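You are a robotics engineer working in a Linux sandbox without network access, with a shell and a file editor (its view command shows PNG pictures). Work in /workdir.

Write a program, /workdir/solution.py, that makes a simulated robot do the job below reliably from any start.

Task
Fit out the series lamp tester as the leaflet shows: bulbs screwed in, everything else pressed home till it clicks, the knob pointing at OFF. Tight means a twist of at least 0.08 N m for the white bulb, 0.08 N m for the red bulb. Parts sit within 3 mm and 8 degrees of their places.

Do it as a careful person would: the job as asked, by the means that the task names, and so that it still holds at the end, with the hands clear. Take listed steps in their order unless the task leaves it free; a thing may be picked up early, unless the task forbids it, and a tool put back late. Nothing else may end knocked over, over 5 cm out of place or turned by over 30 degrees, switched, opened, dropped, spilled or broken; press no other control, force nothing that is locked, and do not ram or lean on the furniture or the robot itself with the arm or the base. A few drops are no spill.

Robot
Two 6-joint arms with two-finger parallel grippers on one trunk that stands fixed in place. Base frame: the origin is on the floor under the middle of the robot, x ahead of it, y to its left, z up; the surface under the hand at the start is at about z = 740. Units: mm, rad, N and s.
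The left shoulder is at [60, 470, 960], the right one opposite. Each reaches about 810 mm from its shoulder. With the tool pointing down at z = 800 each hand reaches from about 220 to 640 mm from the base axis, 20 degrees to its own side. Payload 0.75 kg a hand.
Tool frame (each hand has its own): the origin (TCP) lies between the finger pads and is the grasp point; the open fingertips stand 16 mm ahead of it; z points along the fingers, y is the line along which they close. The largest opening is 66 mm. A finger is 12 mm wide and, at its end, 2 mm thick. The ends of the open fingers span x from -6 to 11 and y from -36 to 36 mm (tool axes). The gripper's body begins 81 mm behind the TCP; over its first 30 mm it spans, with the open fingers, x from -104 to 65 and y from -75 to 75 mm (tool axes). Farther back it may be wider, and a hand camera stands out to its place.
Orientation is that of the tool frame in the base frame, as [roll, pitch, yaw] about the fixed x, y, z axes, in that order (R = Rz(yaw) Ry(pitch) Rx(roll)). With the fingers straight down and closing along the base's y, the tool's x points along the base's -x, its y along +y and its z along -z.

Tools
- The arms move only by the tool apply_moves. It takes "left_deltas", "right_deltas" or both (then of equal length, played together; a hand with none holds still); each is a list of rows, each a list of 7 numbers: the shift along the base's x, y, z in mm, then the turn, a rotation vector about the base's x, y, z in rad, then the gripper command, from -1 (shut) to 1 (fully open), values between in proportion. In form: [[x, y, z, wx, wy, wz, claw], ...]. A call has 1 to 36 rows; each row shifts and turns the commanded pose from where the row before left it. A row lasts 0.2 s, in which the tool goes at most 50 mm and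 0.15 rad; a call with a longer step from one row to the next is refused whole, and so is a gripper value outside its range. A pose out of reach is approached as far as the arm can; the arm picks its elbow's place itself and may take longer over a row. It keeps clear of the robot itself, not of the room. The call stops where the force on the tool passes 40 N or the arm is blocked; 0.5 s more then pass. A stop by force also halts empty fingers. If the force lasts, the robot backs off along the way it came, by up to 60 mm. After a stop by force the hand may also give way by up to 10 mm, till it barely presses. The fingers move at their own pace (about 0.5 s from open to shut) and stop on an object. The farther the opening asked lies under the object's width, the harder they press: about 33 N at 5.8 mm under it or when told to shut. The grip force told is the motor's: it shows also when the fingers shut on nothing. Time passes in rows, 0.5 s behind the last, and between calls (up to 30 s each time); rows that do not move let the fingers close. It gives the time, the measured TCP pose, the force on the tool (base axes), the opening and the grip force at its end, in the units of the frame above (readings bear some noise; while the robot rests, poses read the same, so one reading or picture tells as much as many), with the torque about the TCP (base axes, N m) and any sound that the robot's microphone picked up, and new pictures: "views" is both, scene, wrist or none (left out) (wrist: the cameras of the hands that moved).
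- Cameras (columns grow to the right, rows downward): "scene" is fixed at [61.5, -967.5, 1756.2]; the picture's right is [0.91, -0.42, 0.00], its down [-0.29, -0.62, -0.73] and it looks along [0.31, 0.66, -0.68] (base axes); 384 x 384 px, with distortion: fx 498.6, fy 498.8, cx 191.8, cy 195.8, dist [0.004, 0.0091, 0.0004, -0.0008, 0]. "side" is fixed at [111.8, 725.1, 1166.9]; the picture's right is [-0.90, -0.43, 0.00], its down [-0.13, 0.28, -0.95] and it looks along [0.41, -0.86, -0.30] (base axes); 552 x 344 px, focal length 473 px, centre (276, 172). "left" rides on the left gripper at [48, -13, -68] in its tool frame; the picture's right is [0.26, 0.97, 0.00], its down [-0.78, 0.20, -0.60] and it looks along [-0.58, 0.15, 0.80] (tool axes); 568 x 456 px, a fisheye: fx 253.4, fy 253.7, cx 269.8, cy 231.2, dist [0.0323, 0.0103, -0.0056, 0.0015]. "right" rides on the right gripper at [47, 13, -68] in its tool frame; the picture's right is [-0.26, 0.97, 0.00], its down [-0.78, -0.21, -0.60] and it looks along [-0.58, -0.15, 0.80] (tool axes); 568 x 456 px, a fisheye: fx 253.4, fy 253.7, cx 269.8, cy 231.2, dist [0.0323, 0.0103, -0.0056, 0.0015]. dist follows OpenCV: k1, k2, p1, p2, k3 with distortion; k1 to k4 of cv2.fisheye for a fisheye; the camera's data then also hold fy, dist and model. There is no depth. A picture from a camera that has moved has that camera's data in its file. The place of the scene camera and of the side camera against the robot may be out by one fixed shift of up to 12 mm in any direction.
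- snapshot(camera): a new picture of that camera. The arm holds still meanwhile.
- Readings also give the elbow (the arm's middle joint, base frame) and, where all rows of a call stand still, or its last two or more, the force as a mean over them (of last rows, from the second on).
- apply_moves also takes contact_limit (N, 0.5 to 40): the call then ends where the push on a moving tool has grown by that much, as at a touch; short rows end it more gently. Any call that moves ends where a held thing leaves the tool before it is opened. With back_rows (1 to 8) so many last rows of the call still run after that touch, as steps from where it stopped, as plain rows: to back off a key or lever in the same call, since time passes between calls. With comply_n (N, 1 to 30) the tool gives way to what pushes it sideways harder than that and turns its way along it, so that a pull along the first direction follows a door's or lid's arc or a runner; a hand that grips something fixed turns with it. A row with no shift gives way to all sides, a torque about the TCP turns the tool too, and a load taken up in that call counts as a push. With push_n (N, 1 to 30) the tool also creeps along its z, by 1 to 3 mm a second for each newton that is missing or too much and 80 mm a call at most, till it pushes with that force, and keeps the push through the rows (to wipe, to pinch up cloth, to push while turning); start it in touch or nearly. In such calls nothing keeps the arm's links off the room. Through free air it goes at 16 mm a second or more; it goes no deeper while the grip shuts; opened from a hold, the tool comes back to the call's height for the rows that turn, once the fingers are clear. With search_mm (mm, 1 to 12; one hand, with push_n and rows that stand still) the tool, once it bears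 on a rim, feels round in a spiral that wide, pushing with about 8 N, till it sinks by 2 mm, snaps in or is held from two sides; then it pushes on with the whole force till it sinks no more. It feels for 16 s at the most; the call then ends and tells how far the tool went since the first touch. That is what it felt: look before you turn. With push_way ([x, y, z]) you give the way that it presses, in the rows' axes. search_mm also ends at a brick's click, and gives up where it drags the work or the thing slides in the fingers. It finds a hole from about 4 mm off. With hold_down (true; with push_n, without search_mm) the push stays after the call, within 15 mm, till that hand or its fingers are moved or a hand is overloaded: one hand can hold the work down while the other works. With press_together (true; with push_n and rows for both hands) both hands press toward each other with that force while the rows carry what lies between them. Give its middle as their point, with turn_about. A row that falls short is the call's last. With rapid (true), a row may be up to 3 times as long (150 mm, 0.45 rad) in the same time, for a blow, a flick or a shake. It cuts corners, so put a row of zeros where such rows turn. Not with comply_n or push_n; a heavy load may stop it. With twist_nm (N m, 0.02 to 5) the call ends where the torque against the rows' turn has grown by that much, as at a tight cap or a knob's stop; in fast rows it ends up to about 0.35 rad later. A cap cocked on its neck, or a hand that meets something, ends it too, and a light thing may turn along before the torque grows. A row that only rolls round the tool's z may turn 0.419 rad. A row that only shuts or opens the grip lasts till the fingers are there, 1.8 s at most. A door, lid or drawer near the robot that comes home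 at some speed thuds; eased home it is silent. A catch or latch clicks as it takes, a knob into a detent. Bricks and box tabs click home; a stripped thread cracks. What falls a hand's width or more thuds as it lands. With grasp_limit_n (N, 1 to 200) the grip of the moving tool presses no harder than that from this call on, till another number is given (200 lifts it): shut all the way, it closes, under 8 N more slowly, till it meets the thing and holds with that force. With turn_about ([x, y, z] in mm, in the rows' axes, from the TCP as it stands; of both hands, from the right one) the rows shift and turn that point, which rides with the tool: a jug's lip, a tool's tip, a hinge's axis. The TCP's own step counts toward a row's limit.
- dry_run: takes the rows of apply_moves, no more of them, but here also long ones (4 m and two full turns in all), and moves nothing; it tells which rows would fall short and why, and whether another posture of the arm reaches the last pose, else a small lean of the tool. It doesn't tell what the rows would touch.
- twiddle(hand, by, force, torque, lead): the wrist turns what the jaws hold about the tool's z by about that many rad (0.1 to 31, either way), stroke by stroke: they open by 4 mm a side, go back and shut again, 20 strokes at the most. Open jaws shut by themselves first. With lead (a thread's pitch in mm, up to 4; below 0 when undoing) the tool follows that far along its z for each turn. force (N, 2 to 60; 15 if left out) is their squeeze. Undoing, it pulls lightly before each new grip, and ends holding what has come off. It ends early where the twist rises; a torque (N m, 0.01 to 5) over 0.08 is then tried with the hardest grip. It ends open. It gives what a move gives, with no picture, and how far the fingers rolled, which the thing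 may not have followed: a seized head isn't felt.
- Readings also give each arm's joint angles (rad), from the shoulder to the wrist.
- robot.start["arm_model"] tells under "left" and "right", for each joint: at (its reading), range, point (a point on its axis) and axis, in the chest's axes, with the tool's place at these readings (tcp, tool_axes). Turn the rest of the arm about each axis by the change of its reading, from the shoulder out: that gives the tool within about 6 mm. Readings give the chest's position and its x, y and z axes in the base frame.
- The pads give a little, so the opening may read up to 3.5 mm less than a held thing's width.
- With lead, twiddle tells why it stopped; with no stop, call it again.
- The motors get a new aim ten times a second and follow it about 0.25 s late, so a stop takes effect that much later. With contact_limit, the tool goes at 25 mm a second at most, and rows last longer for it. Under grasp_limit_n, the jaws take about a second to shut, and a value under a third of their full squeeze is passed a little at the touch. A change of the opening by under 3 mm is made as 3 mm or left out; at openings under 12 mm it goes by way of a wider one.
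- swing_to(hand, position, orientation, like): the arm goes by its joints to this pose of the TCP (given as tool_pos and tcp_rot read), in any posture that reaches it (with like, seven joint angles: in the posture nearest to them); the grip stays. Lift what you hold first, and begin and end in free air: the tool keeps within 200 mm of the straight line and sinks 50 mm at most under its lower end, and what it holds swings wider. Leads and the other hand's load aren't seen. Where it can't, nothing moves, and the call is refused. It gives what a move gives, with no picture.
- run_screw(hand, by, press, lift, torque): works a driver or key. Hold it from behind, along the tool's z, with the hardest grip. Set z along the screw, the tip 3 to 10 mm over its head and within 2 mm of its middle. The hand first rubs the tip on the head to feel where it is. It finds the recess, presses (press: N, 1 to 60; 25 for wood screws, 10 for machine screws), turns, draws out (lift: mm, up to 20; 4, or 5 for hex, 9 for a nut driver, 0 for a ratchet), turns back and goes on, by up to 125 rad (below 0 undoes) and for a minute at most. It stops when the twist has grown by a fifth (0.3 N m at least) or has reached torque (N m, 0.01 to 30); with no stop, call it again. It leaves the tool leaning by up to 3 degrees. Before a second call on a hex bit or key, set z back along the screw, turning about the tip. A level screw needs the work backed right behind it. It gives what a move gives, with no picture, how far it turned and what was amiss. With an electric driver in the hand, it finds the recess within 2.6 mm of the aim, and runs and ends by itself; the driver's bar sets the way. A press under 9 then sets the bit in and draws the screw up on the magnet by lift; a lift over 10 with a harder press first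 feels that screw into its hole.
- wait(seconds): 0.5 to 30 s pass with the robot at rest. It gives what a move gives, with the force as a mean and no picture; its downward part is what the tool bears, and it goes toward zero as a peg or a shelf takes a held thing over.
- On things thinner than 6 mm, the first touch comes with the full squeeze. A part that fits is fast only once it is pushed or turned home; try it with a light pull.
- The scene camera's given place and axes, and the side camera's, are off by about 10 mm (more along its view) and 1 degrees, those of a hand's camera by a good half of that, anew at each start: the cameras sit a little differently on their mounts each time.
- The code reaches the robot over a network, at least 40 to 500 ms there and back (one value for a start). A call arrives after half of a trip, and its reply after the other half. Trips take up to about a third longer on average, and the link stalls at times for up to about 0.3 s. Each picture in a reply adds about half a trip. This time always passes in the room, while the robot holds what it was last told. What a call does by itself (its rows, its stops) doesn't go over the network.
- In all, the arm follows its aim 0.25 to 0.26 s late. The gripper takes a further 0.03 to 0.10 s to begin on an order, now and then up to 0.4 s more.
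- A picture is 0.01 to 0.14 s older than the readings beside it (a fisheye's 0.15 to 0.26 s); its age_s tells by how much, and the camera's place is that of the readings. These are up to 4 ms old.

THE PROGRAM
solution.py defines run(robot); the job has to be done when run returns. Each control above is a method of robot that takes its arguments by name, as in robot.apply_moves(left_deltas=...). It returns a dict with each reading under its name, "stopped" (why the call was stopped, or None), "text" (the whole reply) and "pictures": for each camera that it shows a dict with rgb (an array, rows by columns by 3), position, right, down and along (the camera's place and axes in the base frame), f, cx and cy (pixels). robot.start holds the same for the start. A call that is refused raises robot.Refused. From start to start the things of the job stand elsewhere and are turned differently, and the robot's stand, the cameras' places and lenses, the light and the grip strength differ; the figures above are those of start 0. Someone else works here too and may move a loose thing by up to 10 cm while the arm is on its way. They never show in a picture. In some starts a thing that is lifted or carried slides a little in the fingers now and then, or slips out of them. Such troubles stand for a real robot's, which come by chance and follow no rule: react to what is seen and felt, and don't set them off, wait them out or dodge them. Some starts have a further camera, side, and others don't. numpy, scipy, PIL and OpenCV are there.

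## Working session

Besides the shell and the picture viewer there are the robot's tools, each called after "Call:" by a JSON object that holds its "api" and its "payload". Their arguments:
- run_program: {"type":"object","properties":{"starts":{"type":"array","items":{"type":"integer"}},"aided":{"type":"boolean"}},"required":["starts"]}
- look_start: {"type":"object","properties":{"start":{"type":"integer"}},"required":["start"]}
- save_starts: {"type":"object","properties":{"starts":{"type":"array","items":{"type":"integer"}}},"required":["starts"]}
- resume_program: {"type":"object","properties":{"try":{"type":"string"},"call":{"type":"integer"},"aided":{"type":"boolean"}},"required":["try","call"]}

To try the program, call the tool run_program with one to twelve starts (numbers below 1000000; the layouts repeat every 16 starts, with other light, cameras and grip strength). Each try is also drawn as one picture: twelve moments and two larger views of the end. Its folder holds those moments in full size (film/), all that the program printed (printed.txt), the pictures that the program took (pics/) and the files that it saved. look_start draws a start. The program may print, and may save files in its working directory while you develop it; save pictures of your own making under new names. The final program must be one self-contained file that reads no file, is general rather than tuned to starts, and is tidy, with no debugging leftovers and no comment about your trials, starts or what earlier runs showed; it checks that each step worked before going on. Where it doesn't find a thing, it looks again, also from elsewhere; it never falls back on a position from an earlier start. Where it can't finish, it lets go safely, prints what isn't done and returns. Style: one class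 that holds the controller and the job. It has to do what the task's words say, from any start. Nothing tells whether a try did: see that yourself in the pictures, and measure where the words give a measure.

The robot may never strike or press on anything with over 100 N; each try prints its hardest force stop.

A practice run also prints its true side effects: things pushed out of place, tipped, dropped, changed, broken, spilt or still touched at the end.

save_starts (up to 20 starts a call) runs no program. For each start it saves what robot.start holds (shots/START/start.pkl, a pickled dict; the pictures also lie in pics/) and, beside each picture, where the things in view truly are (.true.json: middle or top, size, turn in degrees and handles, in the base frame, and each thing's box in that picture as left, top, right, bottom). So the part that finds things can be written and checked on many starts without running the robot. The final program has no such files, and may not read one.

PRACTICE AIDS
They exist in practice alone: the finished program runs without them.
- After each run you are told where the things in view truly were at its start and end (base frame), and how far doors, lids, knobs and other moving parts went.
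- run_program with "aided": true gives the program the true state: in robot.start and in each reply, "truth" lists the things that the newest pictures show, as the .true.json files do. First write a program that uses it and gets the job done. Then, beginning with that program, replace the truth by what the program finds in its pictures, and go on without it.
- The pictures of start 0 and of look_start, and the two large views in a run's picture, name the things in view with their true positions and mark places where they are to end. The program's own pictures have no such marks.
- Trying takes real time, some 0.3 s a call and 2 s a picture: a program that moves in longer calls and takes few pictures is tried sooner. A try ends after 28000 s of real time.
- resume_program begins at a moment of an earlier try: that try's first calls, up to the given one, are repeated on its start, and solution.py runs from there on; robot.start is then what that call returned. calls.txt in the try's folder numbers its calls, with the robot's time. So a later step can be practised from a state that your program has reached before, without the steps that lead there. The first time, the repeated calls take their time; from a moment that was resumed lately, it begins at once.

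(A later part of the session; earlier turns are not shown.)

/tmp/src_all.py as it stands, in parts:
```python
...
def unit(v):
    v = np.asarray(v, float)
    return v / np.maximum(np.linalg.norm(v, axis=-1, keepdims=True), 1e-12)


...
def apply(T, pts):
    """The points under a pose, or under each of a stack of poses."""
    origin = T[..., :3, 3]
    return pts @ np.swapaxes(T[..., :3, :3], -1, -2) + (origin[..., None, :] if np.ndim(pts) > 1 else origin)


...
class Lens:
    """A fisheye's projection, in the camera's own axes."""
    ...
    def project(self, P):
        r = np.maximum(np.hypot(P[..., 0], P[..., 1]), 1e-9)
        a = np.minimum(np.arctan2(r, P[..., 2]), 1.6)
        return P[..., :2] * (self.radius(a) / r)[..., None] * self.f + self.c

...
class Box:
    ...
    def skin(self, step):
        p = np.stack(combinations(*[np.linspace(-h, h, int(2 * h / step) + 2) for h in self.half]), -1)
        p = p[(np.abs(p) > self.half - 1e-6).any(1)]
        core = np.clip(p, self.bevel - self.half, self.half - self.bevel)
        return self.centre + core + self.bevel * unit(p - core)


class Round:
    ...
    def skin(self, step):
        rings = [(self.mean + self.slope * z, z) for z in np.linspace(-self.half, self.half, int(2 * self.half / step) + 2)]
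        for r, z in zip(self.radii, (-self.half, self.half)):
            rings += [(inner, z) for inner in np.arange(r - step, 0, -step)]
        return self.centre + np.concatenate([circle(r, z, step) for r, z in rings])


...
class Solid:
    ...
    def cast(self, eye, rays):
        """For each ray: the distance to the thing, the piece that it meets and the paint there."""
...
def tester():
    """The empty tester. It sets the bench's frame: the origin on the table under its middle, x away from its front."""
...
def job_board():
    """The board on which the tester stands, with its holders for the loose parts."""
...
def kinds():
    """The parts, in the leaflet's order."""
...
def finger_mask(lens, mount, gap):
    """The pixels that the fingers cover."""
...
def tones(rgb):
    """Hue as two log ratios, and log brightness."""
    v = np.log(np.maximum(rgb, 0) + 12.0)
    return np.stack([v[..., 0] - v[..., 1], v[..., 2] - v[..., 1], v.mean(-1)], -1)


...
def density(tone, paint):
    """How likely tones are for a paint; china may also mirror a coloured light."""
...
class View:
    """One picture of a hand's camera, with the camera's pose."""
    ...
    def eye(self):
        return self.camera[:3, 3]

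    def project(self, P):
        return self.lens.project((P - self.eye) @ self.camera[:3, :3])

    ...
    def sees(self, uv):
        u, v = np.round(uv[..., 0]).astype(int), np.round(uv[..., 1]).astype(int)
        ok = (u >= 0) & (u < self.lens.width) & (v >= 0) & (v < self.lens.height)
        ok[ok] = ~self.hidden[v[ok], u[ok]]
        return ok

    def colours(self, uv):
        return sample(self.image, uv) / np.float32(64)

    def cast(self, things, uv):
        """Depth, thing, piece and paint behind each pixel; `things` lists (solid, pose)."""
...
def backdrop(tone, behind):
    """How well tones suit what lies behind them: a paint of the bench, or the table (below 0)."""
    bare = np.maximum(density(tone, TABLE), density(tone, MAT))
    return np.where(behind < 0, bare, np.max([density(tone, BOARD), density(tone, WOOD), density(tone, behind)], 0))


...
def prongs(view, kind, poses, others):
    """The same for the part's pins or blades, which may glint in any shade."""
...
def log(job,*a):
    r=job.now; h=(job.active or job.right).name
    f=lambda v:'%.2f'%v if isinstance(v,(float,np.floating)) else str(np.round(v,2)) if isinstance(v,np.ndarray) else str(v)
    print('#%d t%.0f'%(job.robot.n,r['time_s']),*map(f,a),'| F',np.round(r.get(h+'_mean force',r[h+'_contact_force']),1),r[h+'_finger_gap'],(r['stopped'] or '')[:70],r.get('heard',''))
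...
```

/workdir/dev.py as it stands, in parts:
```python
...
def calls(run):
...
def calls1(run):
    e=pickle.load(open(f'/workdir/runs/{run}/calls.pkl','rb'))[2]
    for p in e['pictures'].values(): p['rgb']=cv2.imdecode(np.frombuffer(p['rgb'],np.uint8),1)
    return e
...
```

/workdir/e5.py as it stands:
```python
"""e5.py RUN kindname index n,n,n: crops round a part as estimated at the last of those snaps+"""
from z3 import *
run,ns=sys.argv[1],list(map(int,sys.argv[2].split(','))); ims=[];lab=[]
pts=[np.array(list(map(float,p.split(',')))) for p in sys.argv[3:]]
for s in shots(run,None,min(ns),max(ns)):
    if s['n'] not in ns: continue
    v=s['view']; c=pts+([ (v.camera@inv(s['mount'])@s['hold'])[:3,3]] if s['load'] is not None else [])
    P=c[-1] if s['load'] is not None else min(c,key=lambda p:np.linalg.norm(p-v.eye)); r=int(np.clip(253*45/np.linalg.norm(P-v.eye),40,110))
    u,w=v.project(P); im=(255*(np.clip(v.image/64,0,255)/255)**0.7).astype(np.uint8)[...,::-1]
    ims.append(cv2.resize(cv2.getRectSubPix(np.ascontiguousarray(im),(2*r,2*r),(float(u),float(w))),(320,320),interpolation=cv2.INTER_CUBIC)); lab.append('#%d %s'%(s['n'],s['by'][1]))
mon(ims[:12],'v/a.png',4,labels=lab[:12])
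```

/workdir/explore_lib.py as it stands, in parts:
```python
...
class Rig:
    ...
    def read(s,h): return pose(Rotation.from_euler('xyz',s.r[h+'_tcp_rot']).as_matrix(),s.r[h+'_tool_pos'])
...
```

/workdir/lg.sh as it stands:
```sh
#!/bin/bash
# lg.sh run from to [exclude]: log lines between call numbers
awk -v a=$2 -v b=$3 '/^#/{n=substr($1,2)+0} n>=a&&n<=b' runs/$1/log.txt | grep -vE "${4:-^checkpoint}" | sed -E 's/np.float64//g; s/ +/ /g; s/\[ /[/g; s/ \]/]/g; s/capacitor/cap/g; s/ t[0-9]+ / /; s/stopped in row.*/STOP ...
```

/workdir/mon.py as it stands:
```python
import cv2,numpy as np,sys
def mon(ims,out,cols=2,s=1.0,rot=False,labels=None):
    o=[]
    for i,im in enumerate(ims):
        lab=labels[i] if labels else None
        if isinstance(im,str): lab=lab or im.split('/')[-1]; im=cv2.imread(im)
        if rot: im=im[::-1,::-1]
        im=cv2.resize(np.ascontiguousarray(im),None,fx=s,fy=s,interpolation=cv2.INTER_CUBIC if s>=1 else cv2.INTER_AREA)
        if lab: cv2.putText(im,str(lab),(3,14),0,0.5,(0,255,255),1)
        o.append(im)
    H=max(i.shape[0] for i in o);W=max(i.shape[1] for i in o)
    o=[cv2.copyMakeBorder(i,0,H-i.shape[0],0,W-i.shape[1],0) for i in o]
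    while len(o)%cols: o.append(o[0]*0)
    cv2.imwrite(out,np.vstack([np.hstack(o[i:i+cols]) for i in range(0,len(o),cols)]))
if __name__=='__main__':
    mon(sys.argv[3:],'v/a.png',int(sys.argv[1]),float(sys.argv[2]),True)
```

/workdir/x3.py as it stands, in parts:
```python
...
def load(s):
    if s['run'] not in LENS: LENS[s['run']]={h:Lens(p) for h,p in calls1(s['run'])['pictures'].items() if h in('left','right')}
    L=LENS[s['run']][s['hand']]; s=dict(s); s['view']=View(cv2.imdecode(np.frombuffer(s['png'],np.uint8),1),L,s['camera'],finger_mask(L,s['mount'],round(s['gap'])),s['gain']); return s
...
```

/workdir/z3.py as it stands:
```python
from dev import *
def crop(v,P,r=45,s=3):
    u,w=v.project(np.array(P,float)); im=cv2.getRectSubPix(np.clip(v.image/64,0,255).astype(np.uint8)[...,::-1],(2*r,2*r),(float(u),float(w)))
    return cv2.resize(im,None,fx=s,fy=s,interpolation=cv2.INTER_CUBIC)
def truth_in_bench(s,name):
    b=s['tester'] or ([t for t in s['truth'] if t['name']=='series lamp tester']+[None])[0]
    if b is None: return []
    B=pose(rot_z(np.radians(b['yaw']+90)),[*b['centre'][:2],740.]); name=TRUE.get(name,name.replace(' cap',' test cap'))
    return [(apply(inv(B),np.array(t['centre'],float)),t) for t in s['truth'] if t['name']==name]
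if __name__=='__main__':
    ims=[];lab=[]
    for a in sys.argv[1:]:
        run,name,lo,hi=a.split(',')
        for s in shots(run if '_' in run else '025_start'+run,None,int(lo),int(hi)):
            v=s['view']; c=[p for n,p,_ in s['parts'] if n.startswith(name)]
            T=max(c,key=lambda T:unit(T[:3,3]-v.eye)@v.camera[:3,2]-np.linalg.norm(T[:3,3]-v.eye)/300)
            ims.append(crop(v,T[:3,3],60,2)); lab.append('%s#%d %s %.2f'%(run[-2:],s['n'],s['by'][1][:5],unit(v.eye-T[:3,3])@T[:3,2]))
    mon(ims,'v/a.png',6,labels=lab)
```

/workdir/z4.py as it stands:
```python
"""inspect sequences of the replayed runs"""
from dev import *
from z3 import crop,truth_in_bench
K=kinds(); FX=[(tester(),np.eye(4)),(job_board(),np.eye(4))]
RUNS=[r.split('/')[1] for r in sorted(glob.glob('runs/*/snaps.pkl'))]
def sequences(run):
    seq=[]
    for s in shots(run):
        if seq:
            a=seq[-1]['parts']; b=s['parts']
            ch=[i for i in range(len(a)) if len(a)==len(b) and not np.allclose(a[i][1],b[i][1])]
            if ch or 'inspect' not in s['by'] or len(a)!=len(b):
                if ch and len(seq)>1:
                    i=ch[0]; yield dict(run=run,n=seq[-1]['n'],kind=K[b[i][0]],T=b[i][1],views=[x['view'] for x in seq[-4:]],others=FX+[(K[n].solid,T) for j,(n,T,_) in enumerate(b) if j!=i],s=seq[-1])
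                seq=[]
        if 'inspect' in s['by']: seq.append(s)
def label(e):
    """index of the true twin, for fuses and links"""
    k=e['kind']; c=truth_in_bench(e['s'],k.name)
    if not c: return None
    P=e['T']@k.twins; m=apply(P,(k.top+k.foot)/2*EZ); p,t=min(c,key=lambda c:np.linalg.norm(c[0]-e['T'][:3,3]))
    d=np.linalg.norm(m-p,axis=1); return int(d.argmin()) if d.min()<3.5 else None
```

View /workdir/v/a.png

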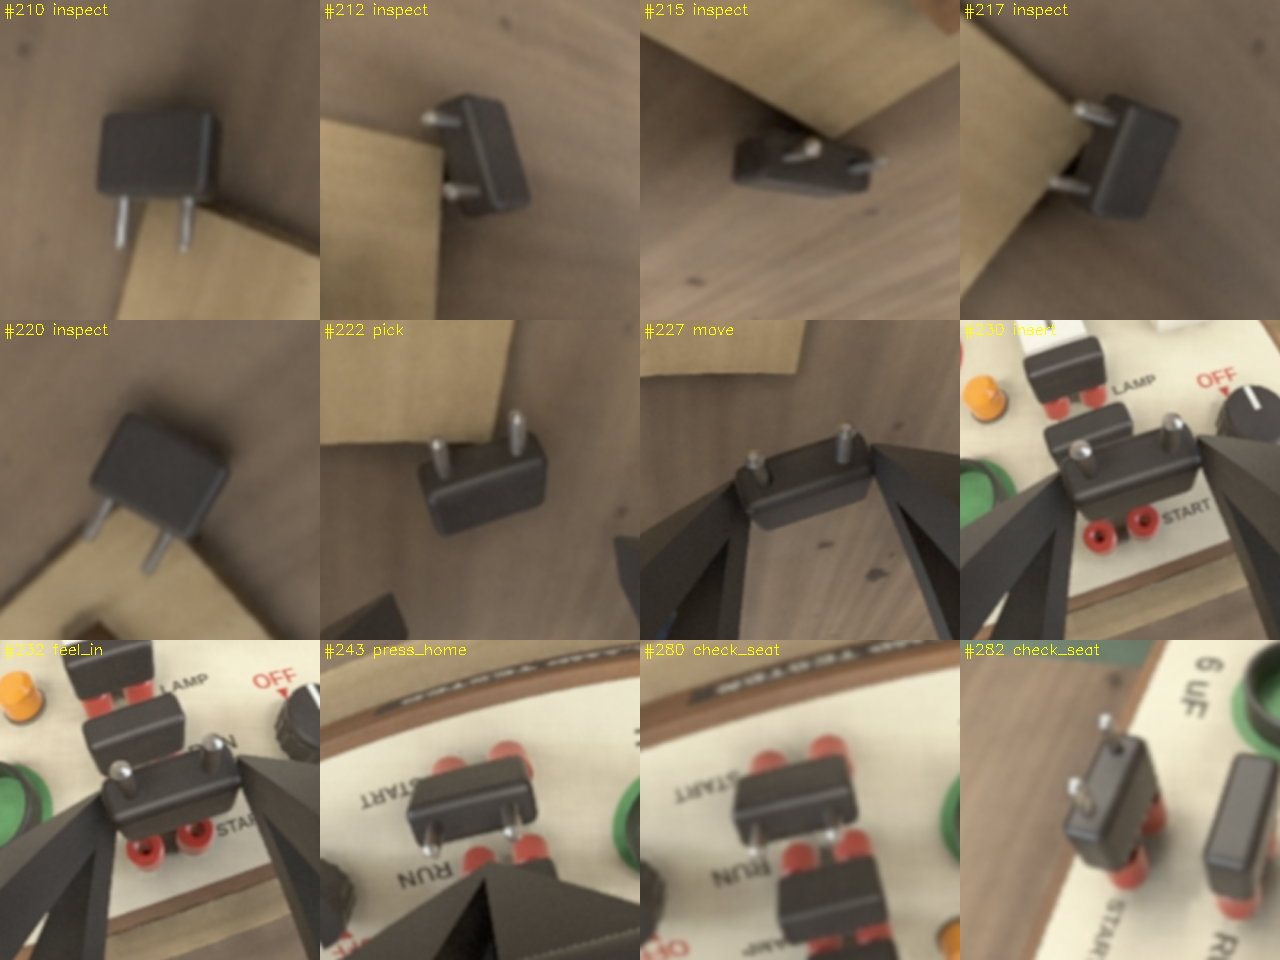

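```bash
cd /workdir; cat > e6.py <<'E'
import glob,re
n=0
for f in sorted(glob.glob('runs/0[23]*/log.txt')):
    if int(f[5:8])<24: continue
    for blk in open(f).read().split('\n== ')[1:]:
        if 'bulb' in blk[:12] or 'confirm' not in blk: continue
        n+=1; k=len(re.findall(r'\bsnap\b',blk))
        last=re.split(r'TROUBLE(?!:)',blk)[-1]
        if 'snap' not in last: print(f[5:16],blk[:22],'snaps in block',k)
print(n)
E
python3 e6.py; cat > e7.py <<'E'
"""collects twin cases (links, fuses): loose (inspect), seated (check_seat/confirm), in hand"""
from z4 import *
out=[]
def pack(v): return dict(png=cv2.imencode('.png',v.raw)[1].tobytes(),camera=v.camera,gain=v.gain_,hand=v.hand,mount=v.mount,gap=v.gap)
import dev
_s=dev.shots
def shots2(*a):
    for s in _s(*a):
        v=s['view']; v.gain_,v.hand,v.mount,v.gap=s['gain'],s['hand'],s['mount'],s['gap']; yield s
import z4; z4.shots=shots2
for run in RUNS:
    f=f'v/twin_{run}.pkl'
    if os.path.exists(f): continue
    out=[]
    for e in sequences(run):
        if e['kind'].name in('link','fuse'):
            l=label(e)
            if l is not None: out.append(dict(run=run,n=e['n'],what='loose',kind=e['kind'].name,T=e['T']@e['kind'].twins[l],was=l,views=[pack(v) for v in e['views']],
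                parts=[(n,T) for n,T,_ in e['s']['parts'] if np.linalg.norm(T[:3,3]-e['T'][:3,3])>8]))
    seq=[]
    for s in shots2(run):
        if 'check_seat' in s['by'] or 'confirm' in s['by']: seq.append(s); continue
        if len(seq)>1:
            for j,(n,T,fit) in enumerate(seq[-1]['parts']):
                if n in('link','fuse') and not fit and any(np.abs(T-S).max()<1e-6 for S in K[n].sockets):
                    e=dict(kind=K[n],T=T,s=seq[-1]); l=label(e)
                    if l is not None: out.append(dict(run=run,n=seq[-1]['n'],what='seat',kind=n,T=T@K[n].twins[l],was=l,views=[pack(x['view']) for x in seq[-2:]],parts=[(m,U) for i,(m,U,_) in enumerate(seq[-1]['parts']) if i!=j]))
        seq=[]
    pickle.dump(out,open(f,'wb')); print(run,len(out),[(o['n'],o['what']) for o in out if o['was']])
E
sed -i '1a import os' e7.py; python3 e7.py
```

```text
025_start34 link [-47. -45.] MB 32 snaps in block 0
025_start43 fuse [  50. -115.] MB  snaps in block 0
033_start56 link [-82. -45.] MB 28 snaps in block 0
357
024_start32 10 []
024_start33 14 []
024_start37 13 []
024_start39 11 []
025_start34 14 []
025_start35 16 []
025_start36 12 []
025_start38 14 []
025_start40 14 [(340, 'loose')]
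025_start41 14 [(277, 'loose'), (340, 'seat')]
025_start42 14 []
025_start43 16 [(436, 'loose'), (627, 'loose'), (497, 'seat')]
026_start18 11 []
026_start43 16 []
026_start44 15 []
026_start45 14 []
026_start46 14 []
026_start47 13 []
026_start58 13 []
026_start59 16 []
030_start49 12 []
030_start50 5 []
030_start54 12 []
033_start56 7 [(220, 'loose'), (282, 'seat')]
033_start57 6 []
```

```bash
cd /workdir; ./lg.sh 025_start34 240 285 "^checkpoint|rocked|in hand" 130 | head -40; echo; ./lg.sh 025_start41 330 346 "^checkpoint|rocked|push" 130; echo;  ./lg.sh 025_start43 490 500 "^checkpoint|rocked|push" 130; echo; ./lg.sh 033_start57 215 262 "^checkpoint|rocked" 130
```

```text
#240 gap 32.10 33 | F [-2.2 -0.2 1.2] 32.1 
#247 touch [1.9 -1.28 14.03] | F [-1.8 -2.9 5.8] 32.1 
#248 wiggled [-0.89 3.6 9.73] | F [0.4 1.4 0.8] 31.9 
#249 push 7 3 [-0.09 0.38 0.25] 0.00 | F [-1.7 -3.4 6.] 31.9 
#250 push 11 7.00 [0.19 0.5 0.11] 0.00 | F [-2.7 -2. 10.] 31.9 
#251 push 15 12.00 [0.3 0.53 -0.33] 0.01 | F [-1.6 -1.8 16.] 31.9 
#252 eased [-0.78 4.26 -0.24] | F [-0.1 0. 1.] 31.9 
#254 press with right [0. 0. -1.] 0.00 3.00 | F [2.2 3.8 -1.9] 56.9 
#259 tip on [0.56 -1.57 -0.28] 0.01 | F [-1.6 -2. 4.3] 0.0 
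#260 push 10 6 [0.79 -1.38 -0.38] 0.01 | F [-1.5 -2.2 10.8] 0.0 
#261 push 14 7.60 [0.78 -1.37 -0.38] 0.01 | F [-3.2 -3.3 11.8] 0.0 
#262 push 18 13.40 [0.89 -1.48 -0.48] 0.01 | F [0.7 -0.1 19.3] 0.0 
#263 push 22 16.50 [0.9 -1.45 -0.47] 0.01 | F [-1.4 -1.6 21.5] 0.0 
#265 push 26 21.70 [0.99 -1.5 -0.49] 0.01 | F [-0.1 -1.1 27.3] 0.0 
#267 push 30 25.10 [1.01 -1.55 -0.52] 0.01 | F [-2.4 -2.5 30.9] 0.0 
#269 push 33 26.10 [1.09 -1.51 -0.5] 0.01 | F [-0.4 -1.1 32.8] 0.0 
#272 press with right [0. 0. -1.] 0.00 3.00 | F [-1.1 -0.4 -2.1] 0.0 
#276 tip on [1.9 0.64 2.78] 0.01 | F [-0.5 -0.3 1.1] 0.0 
#277 push 10 6 [1.97 0.65 -0.02] 0.01 | F [-2.2 -2. 6.7] 0.0 
#278 push 14 13.20 [2.2 0.66 -0.12] 0.01 | F [1.3 0.6 16.3] 0.0 
#279 push 18 14.20 [2.21 0.67 -0.11] 0.01 | F [1.5 1.1 17.6] 0.0 
#280 push 22 17.60 [2.2 0.54 -0.12] 0.01 | F [-2.3 -2. 19.1] 0.0 
#282 push 26 23.80 [2.37 0.53 -0.22] 0.01 | F [1.3 0.8 27.3] 0.0 
#284 push 30 26.80 [2.36 0.51 -0.33] 0.01 | F [2.4 2.2 32.2] 0.0 

#336 confirm [21.62 22.69 89.87 0.14] 0.51 0.27 (err [-0. 0. -1.] tilt 90/90) | F [1.4 0.4 1.4] 0.0 
#338 confirm [21.63 22.69 89.45 0.15] 0.50 0.32 (err [-0. 0. -1.] tilt 90/90) | F [5.9 2.2 -2.1] 0.0 
#340 confirm [21.66 22.71 89.46 0.15] 0.49 0.29 (err [-1. 0. -1.] tilt 90/90) | F [-4.4 -5.3 0.3] 0.0 
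#340 TROUBLE it doesn't sit in its place | F [-4.4 -5.3 0.3] 0.0 
#346 inspected [('fuse', 0.14), ('white bulb', 0.0)] (err [-1. 0. -1.] tilt 89/90) | F [5.6 2.8 -2.3] 0.0 

#493 confirm [19.83 22.79 89.73 0.41] 0.48 0.29 (err [-0. -0. -1.] tilt 90/90) | F [0.6 0.4 1.2] 0.0 
#495 confirm [19.83 22.72 89.48 0.34] 0.46 0.25 (err [-0. -0. -1.] tilt 90/90) | F [0.7 0.4 1.3] 0.0 
#497 confirm [19.83 22.73 89.54 0.28] 0.46 0.28 (err [-0. -0. -1.] tilt 90/90) | F [0.4 0.4 1.1] 0.0 
#497 TROUBLE it doesn't sit in its place | F [0.4 0.4 1.1] 0.0 

#215 touch [1. -2.67 12.82] | F [-5.3 -6.4 6.4] 31.8 
#216 wiggled [1.52 2.16 12.54] | F [2.2 3. 2.1] 31.8 
#217 wiggled [-0.14 1.64 11.09] | F [1.3 1.5 1.5] 31.8 
#218 push 7 3 [2.83 -0.26 3.17] 0.02 | F [2. -0.6 5.3] 31.8 
#219 push 11 7.80 [3.62 -1.07 -0.31] 0.01 | F [4.6 2.2 6.7] 31.8 
#220 push 15 16.00 [3.78 -1.04 -0.55] 0.01 | F [2.1 -0.2 16.2] 31.8 
#221 eased [3.67 -0.08 -0.29] | F [-0.2 -0.4 0.1] 31.8 
#223 press with right [0.17 0.04 -0.98] 0.00 3.00 | F [2.6 4.3 -2.8] 56.8 
#229 tip on [1.22 0.49 -0.18] 0.01 lean [0.02 -0. 0.] | F [1.7 1.6 1.6] 0.0 
#230 push 10 6 [-1.41 -1.91 -11.25] 0.02 | F [-0.8 -0.7 1.1] 0.0 
#232 TROUBLE it doesn't click home | F [-1. -0.3 -3.] 0.0 
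#236 inspected [('link', 0.15)] (err [0. 1. -1.] tilt 20/23) | F [0.9 1.1 1.4] 66.0 
#238 inspected [('link', 0.15)] (err [1. 1. -1.] tilt 21/23) | F [0.9 0.2 1.4] 66.0 
#240 inspected [('link', 0.16)] (err [1. 1. -1.] tilt 22/23) | F [-3.5 -1.2 1.4] 66.0 
#240 plan link 1.21 right [0.39 -0.03 -0.92] [True] | F [-3.5 -1.2 1.4] 66.0 
#243 before the grip [-0.19 -0.24 -0.26 0. -0. 0.] 0.30 0.53 0.53 | F [-3.9 -4.7 0.1] 46.1 
#245 at the grip [0.35 -0.21 -1.15] 0.00 | F [0.9 0.9 1.4] 46.1 
#246 gap 32.00 33 | F [1.3 2. 3.6] 32.0 
#248 in hand [0.74 0.12 0.27 0. 0.03 -0.] 0.57 (err [0. 0. -1.] tilt 21/23) | F [-0.1 -0.5 -2.4] 32.0 
#250 in hand [0.02 -0.01 -0.04 -0. -0.01 0.01] 0.50 (err [1. 1. -1.] tilt 0/1) | F [0.8 0.7 1.2] 32.0 
#252 in hand [0.12 0.01 0.01 0. -0.02 -0.] 0.50 (err [-0. 1. -1.] tilt 1/2) | F [-0.6 -0.8 1.3] 32.0 
#255 touch [1.06 0.44 12.64] | F [0.3 -0.2 3.1] 32.0 
#256 wiggled [1.08 0.21 8.6] | F [1.5 0.7 0.5] 31.8 
#257 push 7 3 [0.14 0.05 1.91] 0.01 | F [-3.4 -3.9 7.8] 32.0 
#258 push 11 5.60 [0.25 0.12 1.76] 0.01 | F [-2.7 -1.8 10.7] 32.0 
#259 push 15 9.70 [0.32 0.18 1.63] 0.01 | F [-3.5 -2.7 15.] 32.0 
#260 eased [1.29 0.26 1.93] | F [0.9 0.6 1.1] 32.0 
#262 press with right [0.17 0.04 -0.98] 0.00 3.00 | F [-0.3 0. -2.3] 57.0 
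```

```bash
cd /workdir; ./lg.sh 025_start34 285 296 "^checkpoint|rocked|in hand|push" 130; python3 - <<'E'
import pickle
for run,lo,hi in (('025_start34',245,300),):
    n=-1; last=None
    with open(f'runs/{run}/calls.pkl','rb') as f:
        while True:
            try: e=pickle.load(f)
            except EOFError: break
            if e[0]=='note': continue
            n+=1
            if lo<=n<=hi and e[2].get('heard'): print(n,e[2]['heard'])
            t=[x for x in e[2].get('truth') or [] if 'link' in x['name'] or 'series' in x['name']]
            if t and (lo<=n<=hi): print(n,[(x['name'][:6],x['centre'],x['yaw'],x.get('tilt')) for x in t if x['centre'][2]>780])
            if len(t)==4: last=(n,[(x['name'][:6],x['centre'],x['yaw'],x.get('tilt')) for x in t])
    print(last)
E
python3 e5.py 025_start34 244,246,256,274,290,292 -47,-45,76
```

```text
#293 confirm [1.55 0.48 0.63 0.07] 0.22 0.23 (err [-1. -10. -1.] tilt 1/0) | F [0.3 0.1 0.8] 0.0 
== link [-82. -45.] MB 322 cpu 44
245 [('black ', [498.0, -110.0, 810.0], 91.0, 0), ('black ', [463.0, -107.0, 829.0], 92.0, 2), ('series', [510.0, -65.0, 782.0], -90.0, 0)]
246 [('black ', [498.0, -110.0, 810.0], 91.0, 0), ('black ', [463.0, -107.0, 829.0], 92.0, 2), ('series', [510.0, -65.0, 782.0], -90.0, 0)]
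247 [('black ', [498.0, -110.0, 810.0], 91.0, 0), ('black ', [464.0, -107.0, 824.0], 91.0, 3), ('series', [510.0, -65.0, 782.0], -90.0, 0)]
248 [('black ', [498.0, -110.0, 810.0], 91.0, 0), ('black ', [463.0, -102.0, 820.0], 91.0, 4), ('series', [510.0, -65.0, 782.0], -90.0, 0)]
249 [('black ', [498.0, -110.0, 810.0], 91.0, 0), ('black ', [463.0, -101.0, 811.0], 90.0, 4), ('series', [510.0, -65.0, 782.0], -90.0, 0)]
250 [('black ', [498.0, -110.0, 810.0], 91.0, 0), ('black ', [463.0, -101.0, 811.0], 90.0, 4), ('series', [510.0, -65.0, 782.0], -90.0, 0)]
251 [('black ', [498.0, -110.0, 810.0], 91.0, 0), ('black ', [463.0, -101.0, 810.0], 90.0, 4), ('series', [510.0, -65.0, 782.0], -90.0, 0)]
252 [('black ', [498.0, -110.0, 810.0], 91.0, 0), ('black ', [463.0, -101.0, 811.0], 90.0, 4), ('series', [510.0, -65.0, 782.0], -90.0, 0)]
253 [('black ', [498.0, -110.0, 810.0], 91.0, 0), ('black ', [463.0, -101.0, 810.0], 90.0, 0), ('series', [510.0, -65.0, 782.0], -90.0, 0)]
254 [('black ', [498.0, -110.0, 810.0], 91.0, 0), ('black ', [463.0, -101.0, 810.0], 90.0, 0), ('series', [510.0, -65.0, 782.0], -90.0, 0)]
255 [('black ', [498.0, -110.0, 810.0], 91.0, 0), ('black ', [463.0, -101.0, 810.0], 90.0, 0), ('series', [510.0, -65.0, 782.0], -90.0, 0)]
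256 [('black ', [498.0, -110.0, 810.0], 91.0, 0), ('black ', [463.0, -101.0, 810.0], 90.0, 0), ('series', [510.0, -65.0, 782.0], -90.0, 0)]
257 [('black ', [498.0, -110.0, 810.0], 91.0, 0), ('black ', [463.0, -101.0, 810.0], 90.0, 0), ('series', [510.0, -65.0, 782.0], -90.0, 0)]
258 [('black ', [498.0, -110.0, 810.0], 91.0, 0), ('black ', [463.0, -101.0, 810.0], 90.0, 0), ('series', [510.0, -65.0, 782.0], -90.0, 0)]
259 [('black ', [498.0, -110.0, 810.0], 91.0, 0), ('black ', [463.0, -101.0, 810.0], 90.0, 0), ('series', [510.0, -65.0, 782.0], -90.0, 0)]
260 [('black ', [498.0, -110.0, 810.0], 91.0, 0), ('black ', [463.0, -101.0, 810.0], 90.0, 0), ('series', [510.0, -65.0, 782.0], -90.0, 0)]
261 [('black ', [498.0, -110.0, 810.0], 91.0, 0), ('black ', [463.0, -101.0, 810.0], 90.0, 0), ('series', [510.0, -65.0, 782.0], -90.0, 0)]
262 [('black ', [498.0, -110.0, 810.0], 91.0, 0), ('black ', [463.0, -101.0, 810.0], 90.0, 0), ('series', [510.0, -65.0, 782.0], -90.0, 0)]
263 [('black ', [498.0, -110.0, 810.0], 91.0, 0), ('black ', [463.0, -101.0, 810.0], 90.0, 0), ('series', [510.0, -65.0, 782.0], -90.0, 0)]
264 [('black ', [498.0, -110.0, 810.0], 91.0, 0), ('black ', [463.0, -101.0, 810.0], 90.0, 0), ('series', [510.0, -65.0, 782.0], -90.0, 0)]
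265 [('black ', [498.0, -110.0, 810.0], 91.0, 0), ('black ', [463.0, -101.0, 810.0], 90.0, 0), ('series', [510.0, -65.0, 782.0], -90.0, 0)]
266 [('black ', [498.0, -110.0, 810.0], 91.0, 0), ('black ', [463.0, -101.0, 810.0], 90.0, 0), ('series', [510.0, -65.0, 782.0], -90.0, 0)]
267 [('black ', [498.0, -110.0, 810.0], 91.0, 0), ('black ', [463.0, -101.0, 810.0], 90.0, 0), ('series', [510.0, -65.0, 782.0], -90.0, 0)]
268 [('black ', [498.0, -110.0, 810.0], 91.0, 0), ('black ', [463.0, -101.0, 810.0], 90.0, 0), ('series', [510.0, -65.0, 782.0], -90.0, 0)]
269 [('black ', [498.0, -110.0, 810.0], 91.0, 0), ('black ', [464.0, -101.0, 810.0], 90.0, 0), ('series', [510.0, -65.0, 782.0], -90.0, 0)]
270 [('black ', [498.0, -110.0, 810.0], 91.0, 0), ('black ', [464.0, -101.0, 810.0], 90.0, 0), ('series', [510.0, -65.0, 782.0], -90.0, 0)]
271 [('black ', [498.0, -110.0, 810.0], 91.0, 0), ('black ', [464.0, -101.0, 810.0], 90.0, 0), ('series', [510.0, -65.0, 782.0], -90.0, 0)]
272 [('black ', [498.0, -110.0, 810.0], 91.0, 0), ('black ', [464.0, -101.0, 810.0], 90.0, 0), ('series', [510.0, -65.0, 782.0], -90.0, 0)]
273 [('black ', [498.0, -110.0, 810.0], 91.0, 0), ('black ', [464.0, -101.0, 810.0], 90.0, 0), ('series', [510.0, -65.0, 782.0], -90.0, 0)]
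274 [('black ', [498.0, -110.0, 810.0], 91.0, 0), ('black ', [464.0, -101.0, 810.0], 90.0, 0), ('series', [510.0, -65.0, 782.0], -90.0, 0)]
275 [('black ', [498.0, -110.0, 810.0], 91.0, 0), ('black ', [464.0, -101.0, 810.0], 90.0, 0), ('series', [510.0, -65.0, 782.0], -90.0, 0)]
276 [('black ', [498.0, -110.0, 810.0], 91.0, 0), ('black ', [464.0, -101.0, 810.0], 90.0, 0), ('series', [510.0, -65.0, 782.0], -90.0, 0)]
277 [('black ', [498.0, -110.0, 810.0], 91.0, 0), ('black ', [463.0, -101.0, 810.0], 90.0, 0), ('series', [510.0, -65.0, 782.0], -90.0, 0)]
278 [('black ', [498.0, -110.0, 810.0], 91.0, 0), ('black ', [463.0, -101.0, 810.0], 90.0, 0), ('series', [510.0, -65.0, 782.0], -90.0, 0)]
279 [('black ', [498.0, -110.0, 810.0], 91.0, 0), ('black ', [463.0, -101.0, 810.0], 90.0, 0), ('series', [510.0, -65.0, 782.0], -90.0, 0)]
280 [('black ', [498.0, -110.0, 810.0], 91.0, 0), ('black ', [463.0, -101.0, 810.0], 90.0, 0), ('series', [510.0, -65.0, 782.0], -90.0, 0)]
281 [('black ', [498.0, -110.0, 810.0], 91.0, 0), ('black ', [463.0, -101.0, 810.0], 90.0, 0), ('series', [510.0, -65.0, 782.0], -90.0, 0)]
282 [('black ', [498.0, -110.0, 810.0], 91.0, 0), ('black ', [463.0, -101.0, 810.0], 90.0, 0), ('series', [510.0, -65.0, 782.0], -90.0, 0)]
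283 [('black ', [498.0, -110.0, 810.0], 91.0, 0), ('black ', [463.0, -101.0, 810.0], 90.0, 0), ('series', [510.0, -65.0, 782.0], -90.0, 0)]
284 [('black ', [498.0, -110.0, 810.0], 91.0, 0), ('black ', [463.0, -101.0, 810.0], 90.0, 0), ('series', [510.0, -65.0, 782.0], -90.0, 0)]
285 [('black ', [498.0, -110.0, 810.0], 91.0, 0), ('black ', [463.0, -101.0, 810.0], 90.0, 0), ('series', [510.0, -65.0, 782.0], -90.0, 0)]
286 [('black ', [498.0, -110.0, 810.0], 91.0, 0), ('black ', [463.0, -101.0, 810.0], 90.0, 0), ('series', [510.0, -65.0, 782.0], -90.0, 0)]
287 [('black ', [498.0, -110.0, 810.0], 91.0, 0), ('black ', [463.0, -101.0, 810.0], 90.0, 0), ('series', [510.0, -65.0, 782.0], -90.0, 0)]
288 [('black ', [498.0, -110.0, 810.0], 91.0, 0), ('black ', [464.0, -101.0, 810.0], 91.0, 1), ('series', [510.0, -65.0, 782.0], -90.0, 0)]
289 [('black ', [498.0, -110.0, 810.0], 91.0, 0), ('black ', [464.0, -101.0, 810.0], 91.0, 0), ('series', [510.0, -65.0, 782.0], -90.0, 0)]
290 [('black ', [498.0, -110.0, 810.0], 91.0, 0), ('black ', [464.0, -101.0, 810.0], 91.0, 0), ('series', [510.0, -65.0, 782.0], -90.0, 0)]
291 [('black ', [498.0, -110.0, 810.0], 91.0, 0), ('black ', [464.0, -101.0, 810.0], 91.0, 0), ('series', [510.0, -65.0, 782.0], -90.0, 0)]
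292 [('black ', [498.0, -110.0, 810.0], 91.0, 0), ('black ', [464.0, -101.0, 810.0], 91.0, 0), ('series', [510.0, -65.0, 782.0], -90.0, 0)]
293 [('black ', [498.0, -110.0, 810.0], 91.0, 0), ('black ', [464.0, -101.0, 810.0], 91.0, 0), ('series', [510.0, -65.0, 782.0], -90.0, 0)]
294 [('black ', [498.0, -110.0, 810.0], 91.0, 0), ('black ', [464.0, -101.0, 810.0], 91.0, 0), ('series', [510.0, -65.0, 782.0], -90.0, 0)]
295 [('black ', [498.0, -110.0, 810.0], 91.0, 0), ('black ', [464.0, -101.0, 810.0], 91.0, 0), ('series', [510.0, -65.0, 782.0], -90.0, 0)]
296 [('black ', [498.0, -110.0, 810.0], 91.0, 0), ('black ', [464.0, -101.0, 810.0], 91.0, 0), ('series', [510.0, -65.0, 782.0], -90.0, 0)]
297 [('black ', [498.0, -110.0, 810.0], 91.0, 0), ('black ', [464.0, -101.0, 810.0], 91.0, 0), ('series', [510.0, -65.0, 782.0], -90.0, 0)]
298 [('black ', [498.0, -110.0, 810.0], 91.0, 0), ('black ', [464.0, -101.0, 810.0], 91.0, 0), ('series', [510.0, -65.0, 782.0], -90.0, 0)]
299 [('black ', [498.0, -110.0, 810.0], 91.0, 0), ('black ', [464.0, -101.0, 810.0], 91.0, 0), ('series', [510.0, -65.0, 782.0], -90.0, 0)]
300 [('black ', [498.0, -110.0, 810.0], 91.0, 0), ('black ', [464.0, -101.0, 810.0], 91.0, 0), ('series', [510.0, -65.0, 782.0], -90.0, 0)]
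(2048, [('black ', [426.0, -109.0, 810.0], -90.0, 0), ('black ', [496.0, -107.0, 810.0], 92.0, 0), ('black ', [461.0, -100.0, 810.0], 90.0, 0), ('series', [507.0, -62.0, 782.0], -88.0, 0)])
```

```bash
cd /workdir; ls runs/033_start56 | grep -v state_ | tr '\n' ' '; cat > e8.py <<'E'
from dev import *
K=kinds(); FX=[(tester(),np.eye(4)),(job_board(),np.eye(4))]
def cases():
    for f in sorted(glob.glob('v/twin_*.pkl')):
        C=pickle.load(open(f,'rb'))
        if not C: continue
        lens={h:Lens(p) for h,p in calls1(C[0]['run'])['pictures'].items() if h in('left','right')}
        for c in C:
            c['views']=[View(cv2.imdecode(np.frombuffer(v['png'],np.uint8),1),lens[v['hand']],v['camera'],finger_mask(lens[v['hand']],v['mount'],round(v['gap'])),v['gain']) for v in c['views']]
            c['others']=FX+[(K[n].solid,T) for n,T in c['parts']]; yield c
def ridges(view,kind,poses,others):
    """per pose: contrast at the visible stations"""
    out=[]
    for T in poses:
        d=[]
        for piece in kind.solid.pieces[1:]:
            z=np.linspace(kind.foot+1.5,piece.centre[2]+3,5); P=apply(T,np.c_[np.tile(piece.centre[:2],(5,1)),z])
            across=unit(np.cross(T[:3,2],P[2]-view.eye)); half=np.abs(apply(T,piece.skin(4.0))@across-P[2]@across).max()
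            uv=view.project(P[:,None]+np.r_[-half-2.3,half+2.3,np.linspace(-.8,.8,5)*half][:,None]*across)
            depth,thing,pc,_=view.cast([(kind.solid,T)]+others,view.project(P))
            seen=view.sees(uv).all(1)&(thing==0)&(pc>0)
            t=tones(view.colours(uv))*[1.5,1.5,1]
            c=np.linalg.norm(t[:,2:,None]-t[:,None,:2],axis=-1).min(2).max(1)
            d+=list(c[seen])
        out.append(np.array(d))
    return out
if __name__=='__main__':
    R=[]
    for c in cases():
        k=K[c['kind']]; P=c['T']@k.twins
        R.append(dict(run=c['run'],n=c['n'],what=c['what'],kind=c['kind'],old=[prongs(v,k,P,c['others']) for v in c['views']],new=[ridges(v,k,P,c['others']) for v in c['views']]))
    pickle.dump(R,open('v/tw.pkl','wb'))
    for kind in('link','fuse'):
        for what in('loose','seat'):
            a=np.concatenate([v[0] for r in R if r['kind']==kind and r['what']==what for v in r['new']]+[[0]]); b=np.concatenate([x for r in R if r['kind']==kind and r['what']==what for v in r['new'] for x in v[1:]])
            print(kind,what,'true',len(a),np.percentile(a,[5,10,25,50,75]).round(2),'false',len(b),np.percentile(b,[25,50,75,90,95]).round(2))
E
time python3 e8.py
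```

```text
calls.pkl calls.txt film film.png log.txt pics printed.txt snaps.pkl solution.py link loose true 2131 [0.31 0.36 0.44 0.55 0.71] false 1894 [0.04 0.06 0.1  0.16 0.25]
link seat true 21 [0.12 0.12 0.16 0.21 0.26] false 1374 [0.05 0.1  0.27 0.52 0.69]
fuse loose true 1268 [0.58 0.69 0.82 0.95 1.09] false 3365 [0.03 0.06 0.13 0.3  0.42]
fuse seat true 12 [0.4  0.76 1.18 1.29 1.34] false 2074 [0.02 0.04 0.1  0.21 0.31]
real	0m14.624s
user	0m25.951s
sys	0m0.176s
```

```bash
cd /workdir; python3 - <<'E'
import re
s=open('e8.py').read()
s=s.replace("seen=view.sees(uv).all(1)&(thing==0)&(pc>0)","seen=view.sees(uv).all(1)&(thing==0)&(pc>0)&(view.cast(others,view.project(P))[1]!=0)")
open('e8.py','w').write(s)
E
python3 e8.py; cat > e9.py <<'E'
import pickle,numpy as np
R=pickle.load(open('v/tw.pkl','rb'))
for kind,mid in(('link',0.25),('fuse',0.4)):
  for what in('loose','seat'):
    Q=[r for r in R if r['kind']==kind and r['what']==what]
    old=np.array([sum(r['old']) for r in Q]); new=np.array([sum(np.array([np.clip((c-mid)/(0.6*mid),-1,1).sum()/10 for c in v]) for v in r['new']) for r in Q])
    for name,S in(('old',old),('new',new),('sum',old+new),('mix',np.maximum(old,0)*.5+new),('mix2',.3*old+new)):
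        m=S[:,0]-S[:,1:].max(1); o=np.argsort(m)[:4]
        print(kind,what,name,len(Q),'margin',np.percentile(m,[0,2,5,25,50]).round(2),'true',np.percentile(S[:,0],[0,5,25]).round(2),'false',np.percentile(S[:,1:].max(1),[75,95,100]).round(2),[Q[i]['run'][-2:]+'#%d'%Q[i]['n'] for i in o])
E
python3 e9.py
```

```text
link loose true 2122 [0.31 0.36 0.44 0.55 0.72] false 1870 [0.04 0.06 0.1  0.16 0.24]
link seat true 7 [0.04 0.07 0.12 0.14 0.23] false 183 [0.04 0.09 0.21 0.34 0.43]
fuse loose true 1229 [0.58 0.69 0.82 0.95 1.07] false 3285 [0.03 0.06 0.12 0.3  0.42]
fuse seat true 1 [0. 0. 0. 0. 0.] false 132 [0.02 0.1  0.25 0.38 0.49]
link loose old 111 margin [-1.39  0.2   0.72  1.97  2.43] true [-3.55 -0.95 -0.36] false [-2.   -1.04 -0.25] ['50#168', '56#220', '35#268', '34#299']
link loose new 111 margin [0.6  1.02 1.26 2.79 3.46] true [0.   0.65 1.6 ] false [-1.26 -0.13  0.5 ] ['58#195', '42#194', '57#240', '38#230']
link loose sum 111 margin [1.25 2.1  2.79 5.1  5.94] true [-0.23  0.08  1.34] false [-3.16 -1.34 -0.25] ['58#195', '42#194', '40#159', '32#159']
link loose mix 111 margin [0.8  1.03 1.26 3.07 3.62] true [0.   0.85 1.73] false [-1.26 -0.13  0.5 ] ['58#195', '42#194', '38#230', '57#240']
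link loose mix2 111 margin [0.79 1.5  1.84 3.65 4.27] true [0.   0.64 1.63] false [-1.85 -0.59  0.16] ['58#195', '42#194', '40#159', '38#230']
link seat old 72 margin [-0.49  0.37  0.83  1.2   1.44] true [-0.49  0.    0.  ] false [-1.2  -0.83  0.  ] ['56#282', '43#283', '35#264', '43#357']
link seat new 72 margin [-0.21 -0.14 -0.1   0.    0.  ] true [-0.17  0.    0.  ] false [0.   0.08 0.21] ['54#250', '56#282', '33#247', '49#221']
link seat sum 72 margin [-0.66  0.57  0.83  1.22  1.46] true [-0.66  0.    0.  ] false [-1.22 -0.83  0.  ] ['56#282', '43#283', '35#264', '43#357']
link seat mix 72 margin [-0.21 -0.14 -0.1   0.    0.  ] true [-0.17  0.    0.  ] false [0.   0.08 0.21] ['54#250', '56#282', '33#247', '49#221']
link seat mix2 72 margin [-0.32  0.17  0.23  0.37  0.49] true [-0.32  0.    0.  ] false [-0.37 -0.23  0.  ] ['56#282', '54#250', '35#320', '35#264']
fuse loose old 88 margin [0.   0.17 1.05 2.88 4.35] true [-0.62  0.    2.12] false [0.  0.  0.2] ['43#627', '38#365', '40#357', '33#325']
fuse loose new 88 margin [-0.07  0.    0.04  1.09  1.61] true [-0.11  0.    0.99] false [0.  0.  0.2] ['46#355', '33#513', '41#348', '43#627']
fuse loose sum 88 margin [0.   0.45 1.28 4.16 6.23] true [-0.72  0.    3.22] false [0.   0.   0.15] ['43#627', '38#365', '40#357', '33#325']
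fuse loose mix 88 margin [-0.07  0.02  0.24  2.55  3.53] true [-0.11  0.    2.06] false [0.   0.03 0.2 ] ['46#355', '43#627', '38#365', '36#328']
fuse loose mix2 88 margin [0.   0.29 0.54 2.13 3.09] true [-0.29  0.    1.64] false [0.   0.   0.05] ['43#627', '38#365', '33#325', '40#357']
fuse seat old 45 margin [-0.1   0.93  2.19  3.22  3.73] true [-0.1  0.   0. ] false [-3.22 -1.3   0.  ] ['43#497', '43#431', '41#340', '36#386']
fuse seat new 45 margin [-0.1  -0.03 -0.01  0.    0.  ] true [0. 0. 0.] false [0.   0.01 0.1 ] ['40#413', '34#483', '58#346', '33#364']
fuse seat sum 45 margin [-0.1   0.93  2.19  3.22  3.87] true [-0.1  0.   0. ] false [-3.22 -1.3   0.  ] ['43#497', '43#431', '41#340', '36#386']
fuse seat mix 45 margin [-0.1  -0.03 -0.01  0.    0.  ] true [0. 0. 0.] false [0.   0.01 0.1 ] ['40#413', '34#483', '58#346', '33#364']
fuse seat mix2 45 margin [-0.03  0.28  0.66  0.97  1.16] true [-0.03  0.    0.  ] false [-0.97 -0.39  0.  ] ['43#497', '43#431', '41#340', '36#386']
```

```bash
cd /workdir; cat > e10.py <<'E'
from e8 import *
def parts2(view, kind, poses, others):
    pieces = kind.solid.pieces[1:]
    P = apply(poses, np.array([[*piece.centre[:2], z] for piece in pieces for z in np.linspace(kind.foot + 1.5, piece.centre[2] + 3, 5)]))
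    across = unit(np.cross(poses[:, None, :3, 2], P - view.eye))
    half = (across @ poses[:, :3, :3] @ (pieces[0].skin(4.0) - pieces[0].centre).T).max(-1, keepdims=True)
    uv = view.project(P[..., None, :] + np.concatenate([half + 2.3, -half - 2.3, half * np.linspace(-0.8, 0.8, 5)], -1)[..., None] * across[..., None, :])
    _, thing, piece, _ = np.stack([view.cast([(kind.solid, T)] + others, line[:, 4]) for T, line in zip(poses, uv)], 1)
    behind = view.cast(others, uv[..., 4, :].reshape(-1, 2))[3].reshape(thing.shape)
    tone = tones(view.colours(uv)); on=tone[...,2:,:]
    contrast = np.linalg.norm((on[..., None, :] - tone[..., None, :2, :]) * [1.5, 1.5, 1], axis=-1).min(-1).max(-1)
    own = density(on, pieces[0].paint) + 0.1; ground = density(on, kind.paint) + backdrop(on, behind[..., None])
    return view.sees(uv).all(-1) & (thing == 0) & (piece > 0), behind, contrast, ((own - ground) / (own + ground)).mean(-1), half[...,0]
R=[]
for c in cases():
    k=K[c['kind']]; P=c['T']@k.twins
    R.append(dict(run=c['run'],n=c['n'],what=c['what'],kind=c['kind'],v=[parts2(v,k,P,c['others']) for v in c['views']]))
pickle.dump(R,open('v/tw2.pkl','wb'))
E
python3 e10.py; cat > e11.py <<'E'
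import pickle,numpy as np
R=pickle.load(open('v/tw2.pkl','rb'))
for kind in('link','fuse'):
  for what in('loose','seat'):
    Q=[r for r in R if r['kind']==kind and r['what']==what]
    for mid,w in((0.27,0.3),(0.3,0.2),(0.3,.3)):
        S=np.array([sum((seen*((behind!=0)*np.clip((c/mid-1)/0.6,-1,1)+w*half*p)).sum(1)/10 for seen,behind,c,p,half in r['v']) for r in Q])
        m=S[:,0]-S[:,1:].max(1); o=np.argsort(m)[:3]
        print(kind,what,mid,w,'margin',np.percentile(m,[0,2,5,25,50]).round(2),'true',np.percentile(S[:,0],[0,5,25]).round(2),'false',np.percentile(S[:,1:].max(1),[75,95,100]).round(2),[Q[i]['run'][-2:]+'#%d'%Q[i]['n'] for i in o])
E
python3 e11.py
```

```text
link loose 0.27 0.3 margin [0.79 1.08 2.01 3.75 4.33] true [0.   0.55 1.56] false [-2.02 -0.62  0.12] ['58#195', '42#194', '40#159']
link loose 0.3 0.2 margin [0.73 0.98 1.81 3.38 3.94] true [0.   0.5  1.33] false [-1.81 -0.59  0.15] ['58#195', '42#194', '40#159']
link loose 0.3 0.3 margin [0.79 1.01 2.04 3.66 4.32] true [0.   0.41 1.38] false [-2.1  -0.73  0.04] ['58#195', '40#159', '42#194']
link seat 0.27 0.3 margin [-0.53 -0.13 -0.01  0.34  0.61] true [-0.53  0.    0.  ] false [-0.34 -0.    0.19] ['56#282', '42#188', '37#241']
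link seat 0.3 0.2 margin [-0.6  -0.23 -0.14  0.26  0.49] true [-0.6  0.   0. ] false [-0.26  0.1   0.27] ['56#282', '42#188', '37#241']
link seat 0.3 0.3 margin [-0.65 -0.06  0.02  0.42  0.67] true [-0.65  0.    0.  ] false [-0.42 -0.02  0.1 ] ['56#282', '42#188', '50#204']
fuse loose 0.27 0.3 margin [0.   0.31 0.49 2.45 3.6 ] true [-0.3   0.    1.85] false [0.  0.  0.1] ['43#627', '38#365', '33#325']
fuse loose 0.3 0.2 margin [0.   0.16 0.41 1.99 2.97] true [-0.23  0.    1.53] false [0.   0.   0.12] ['43#627', '38#365', '46#355']
fuse loose 0.3 0.3 margin [0.   0.32 0.51 2.42 3.6 ] true [-0.32  0.    1.85] false [0.   0.   0.08] ['43#627', '38#365', '33#325']
fuse seat 0.27 0.3 margin [0.   0.07 0.89 1.46 1.69] true [0. 0. 0.] false [-1.46 -0.17  0.  ] ['43#431', '43#497', '34#576']
fuse seat 0.3 0.2 margin [0.   0.07 0.62 0.99 1.19] true [0. 0. 0.] false [-0.97 -0.12  0.  ] ['43#431', '43#497', '34#576']
fuse seat 0.3 0.3 margin [0.   0.07 0.89 1.46 1.69] true [0. 0. 0.] false [-1.46 -0.17  0.  ] ['43#431', '43#497', '34#576']
```

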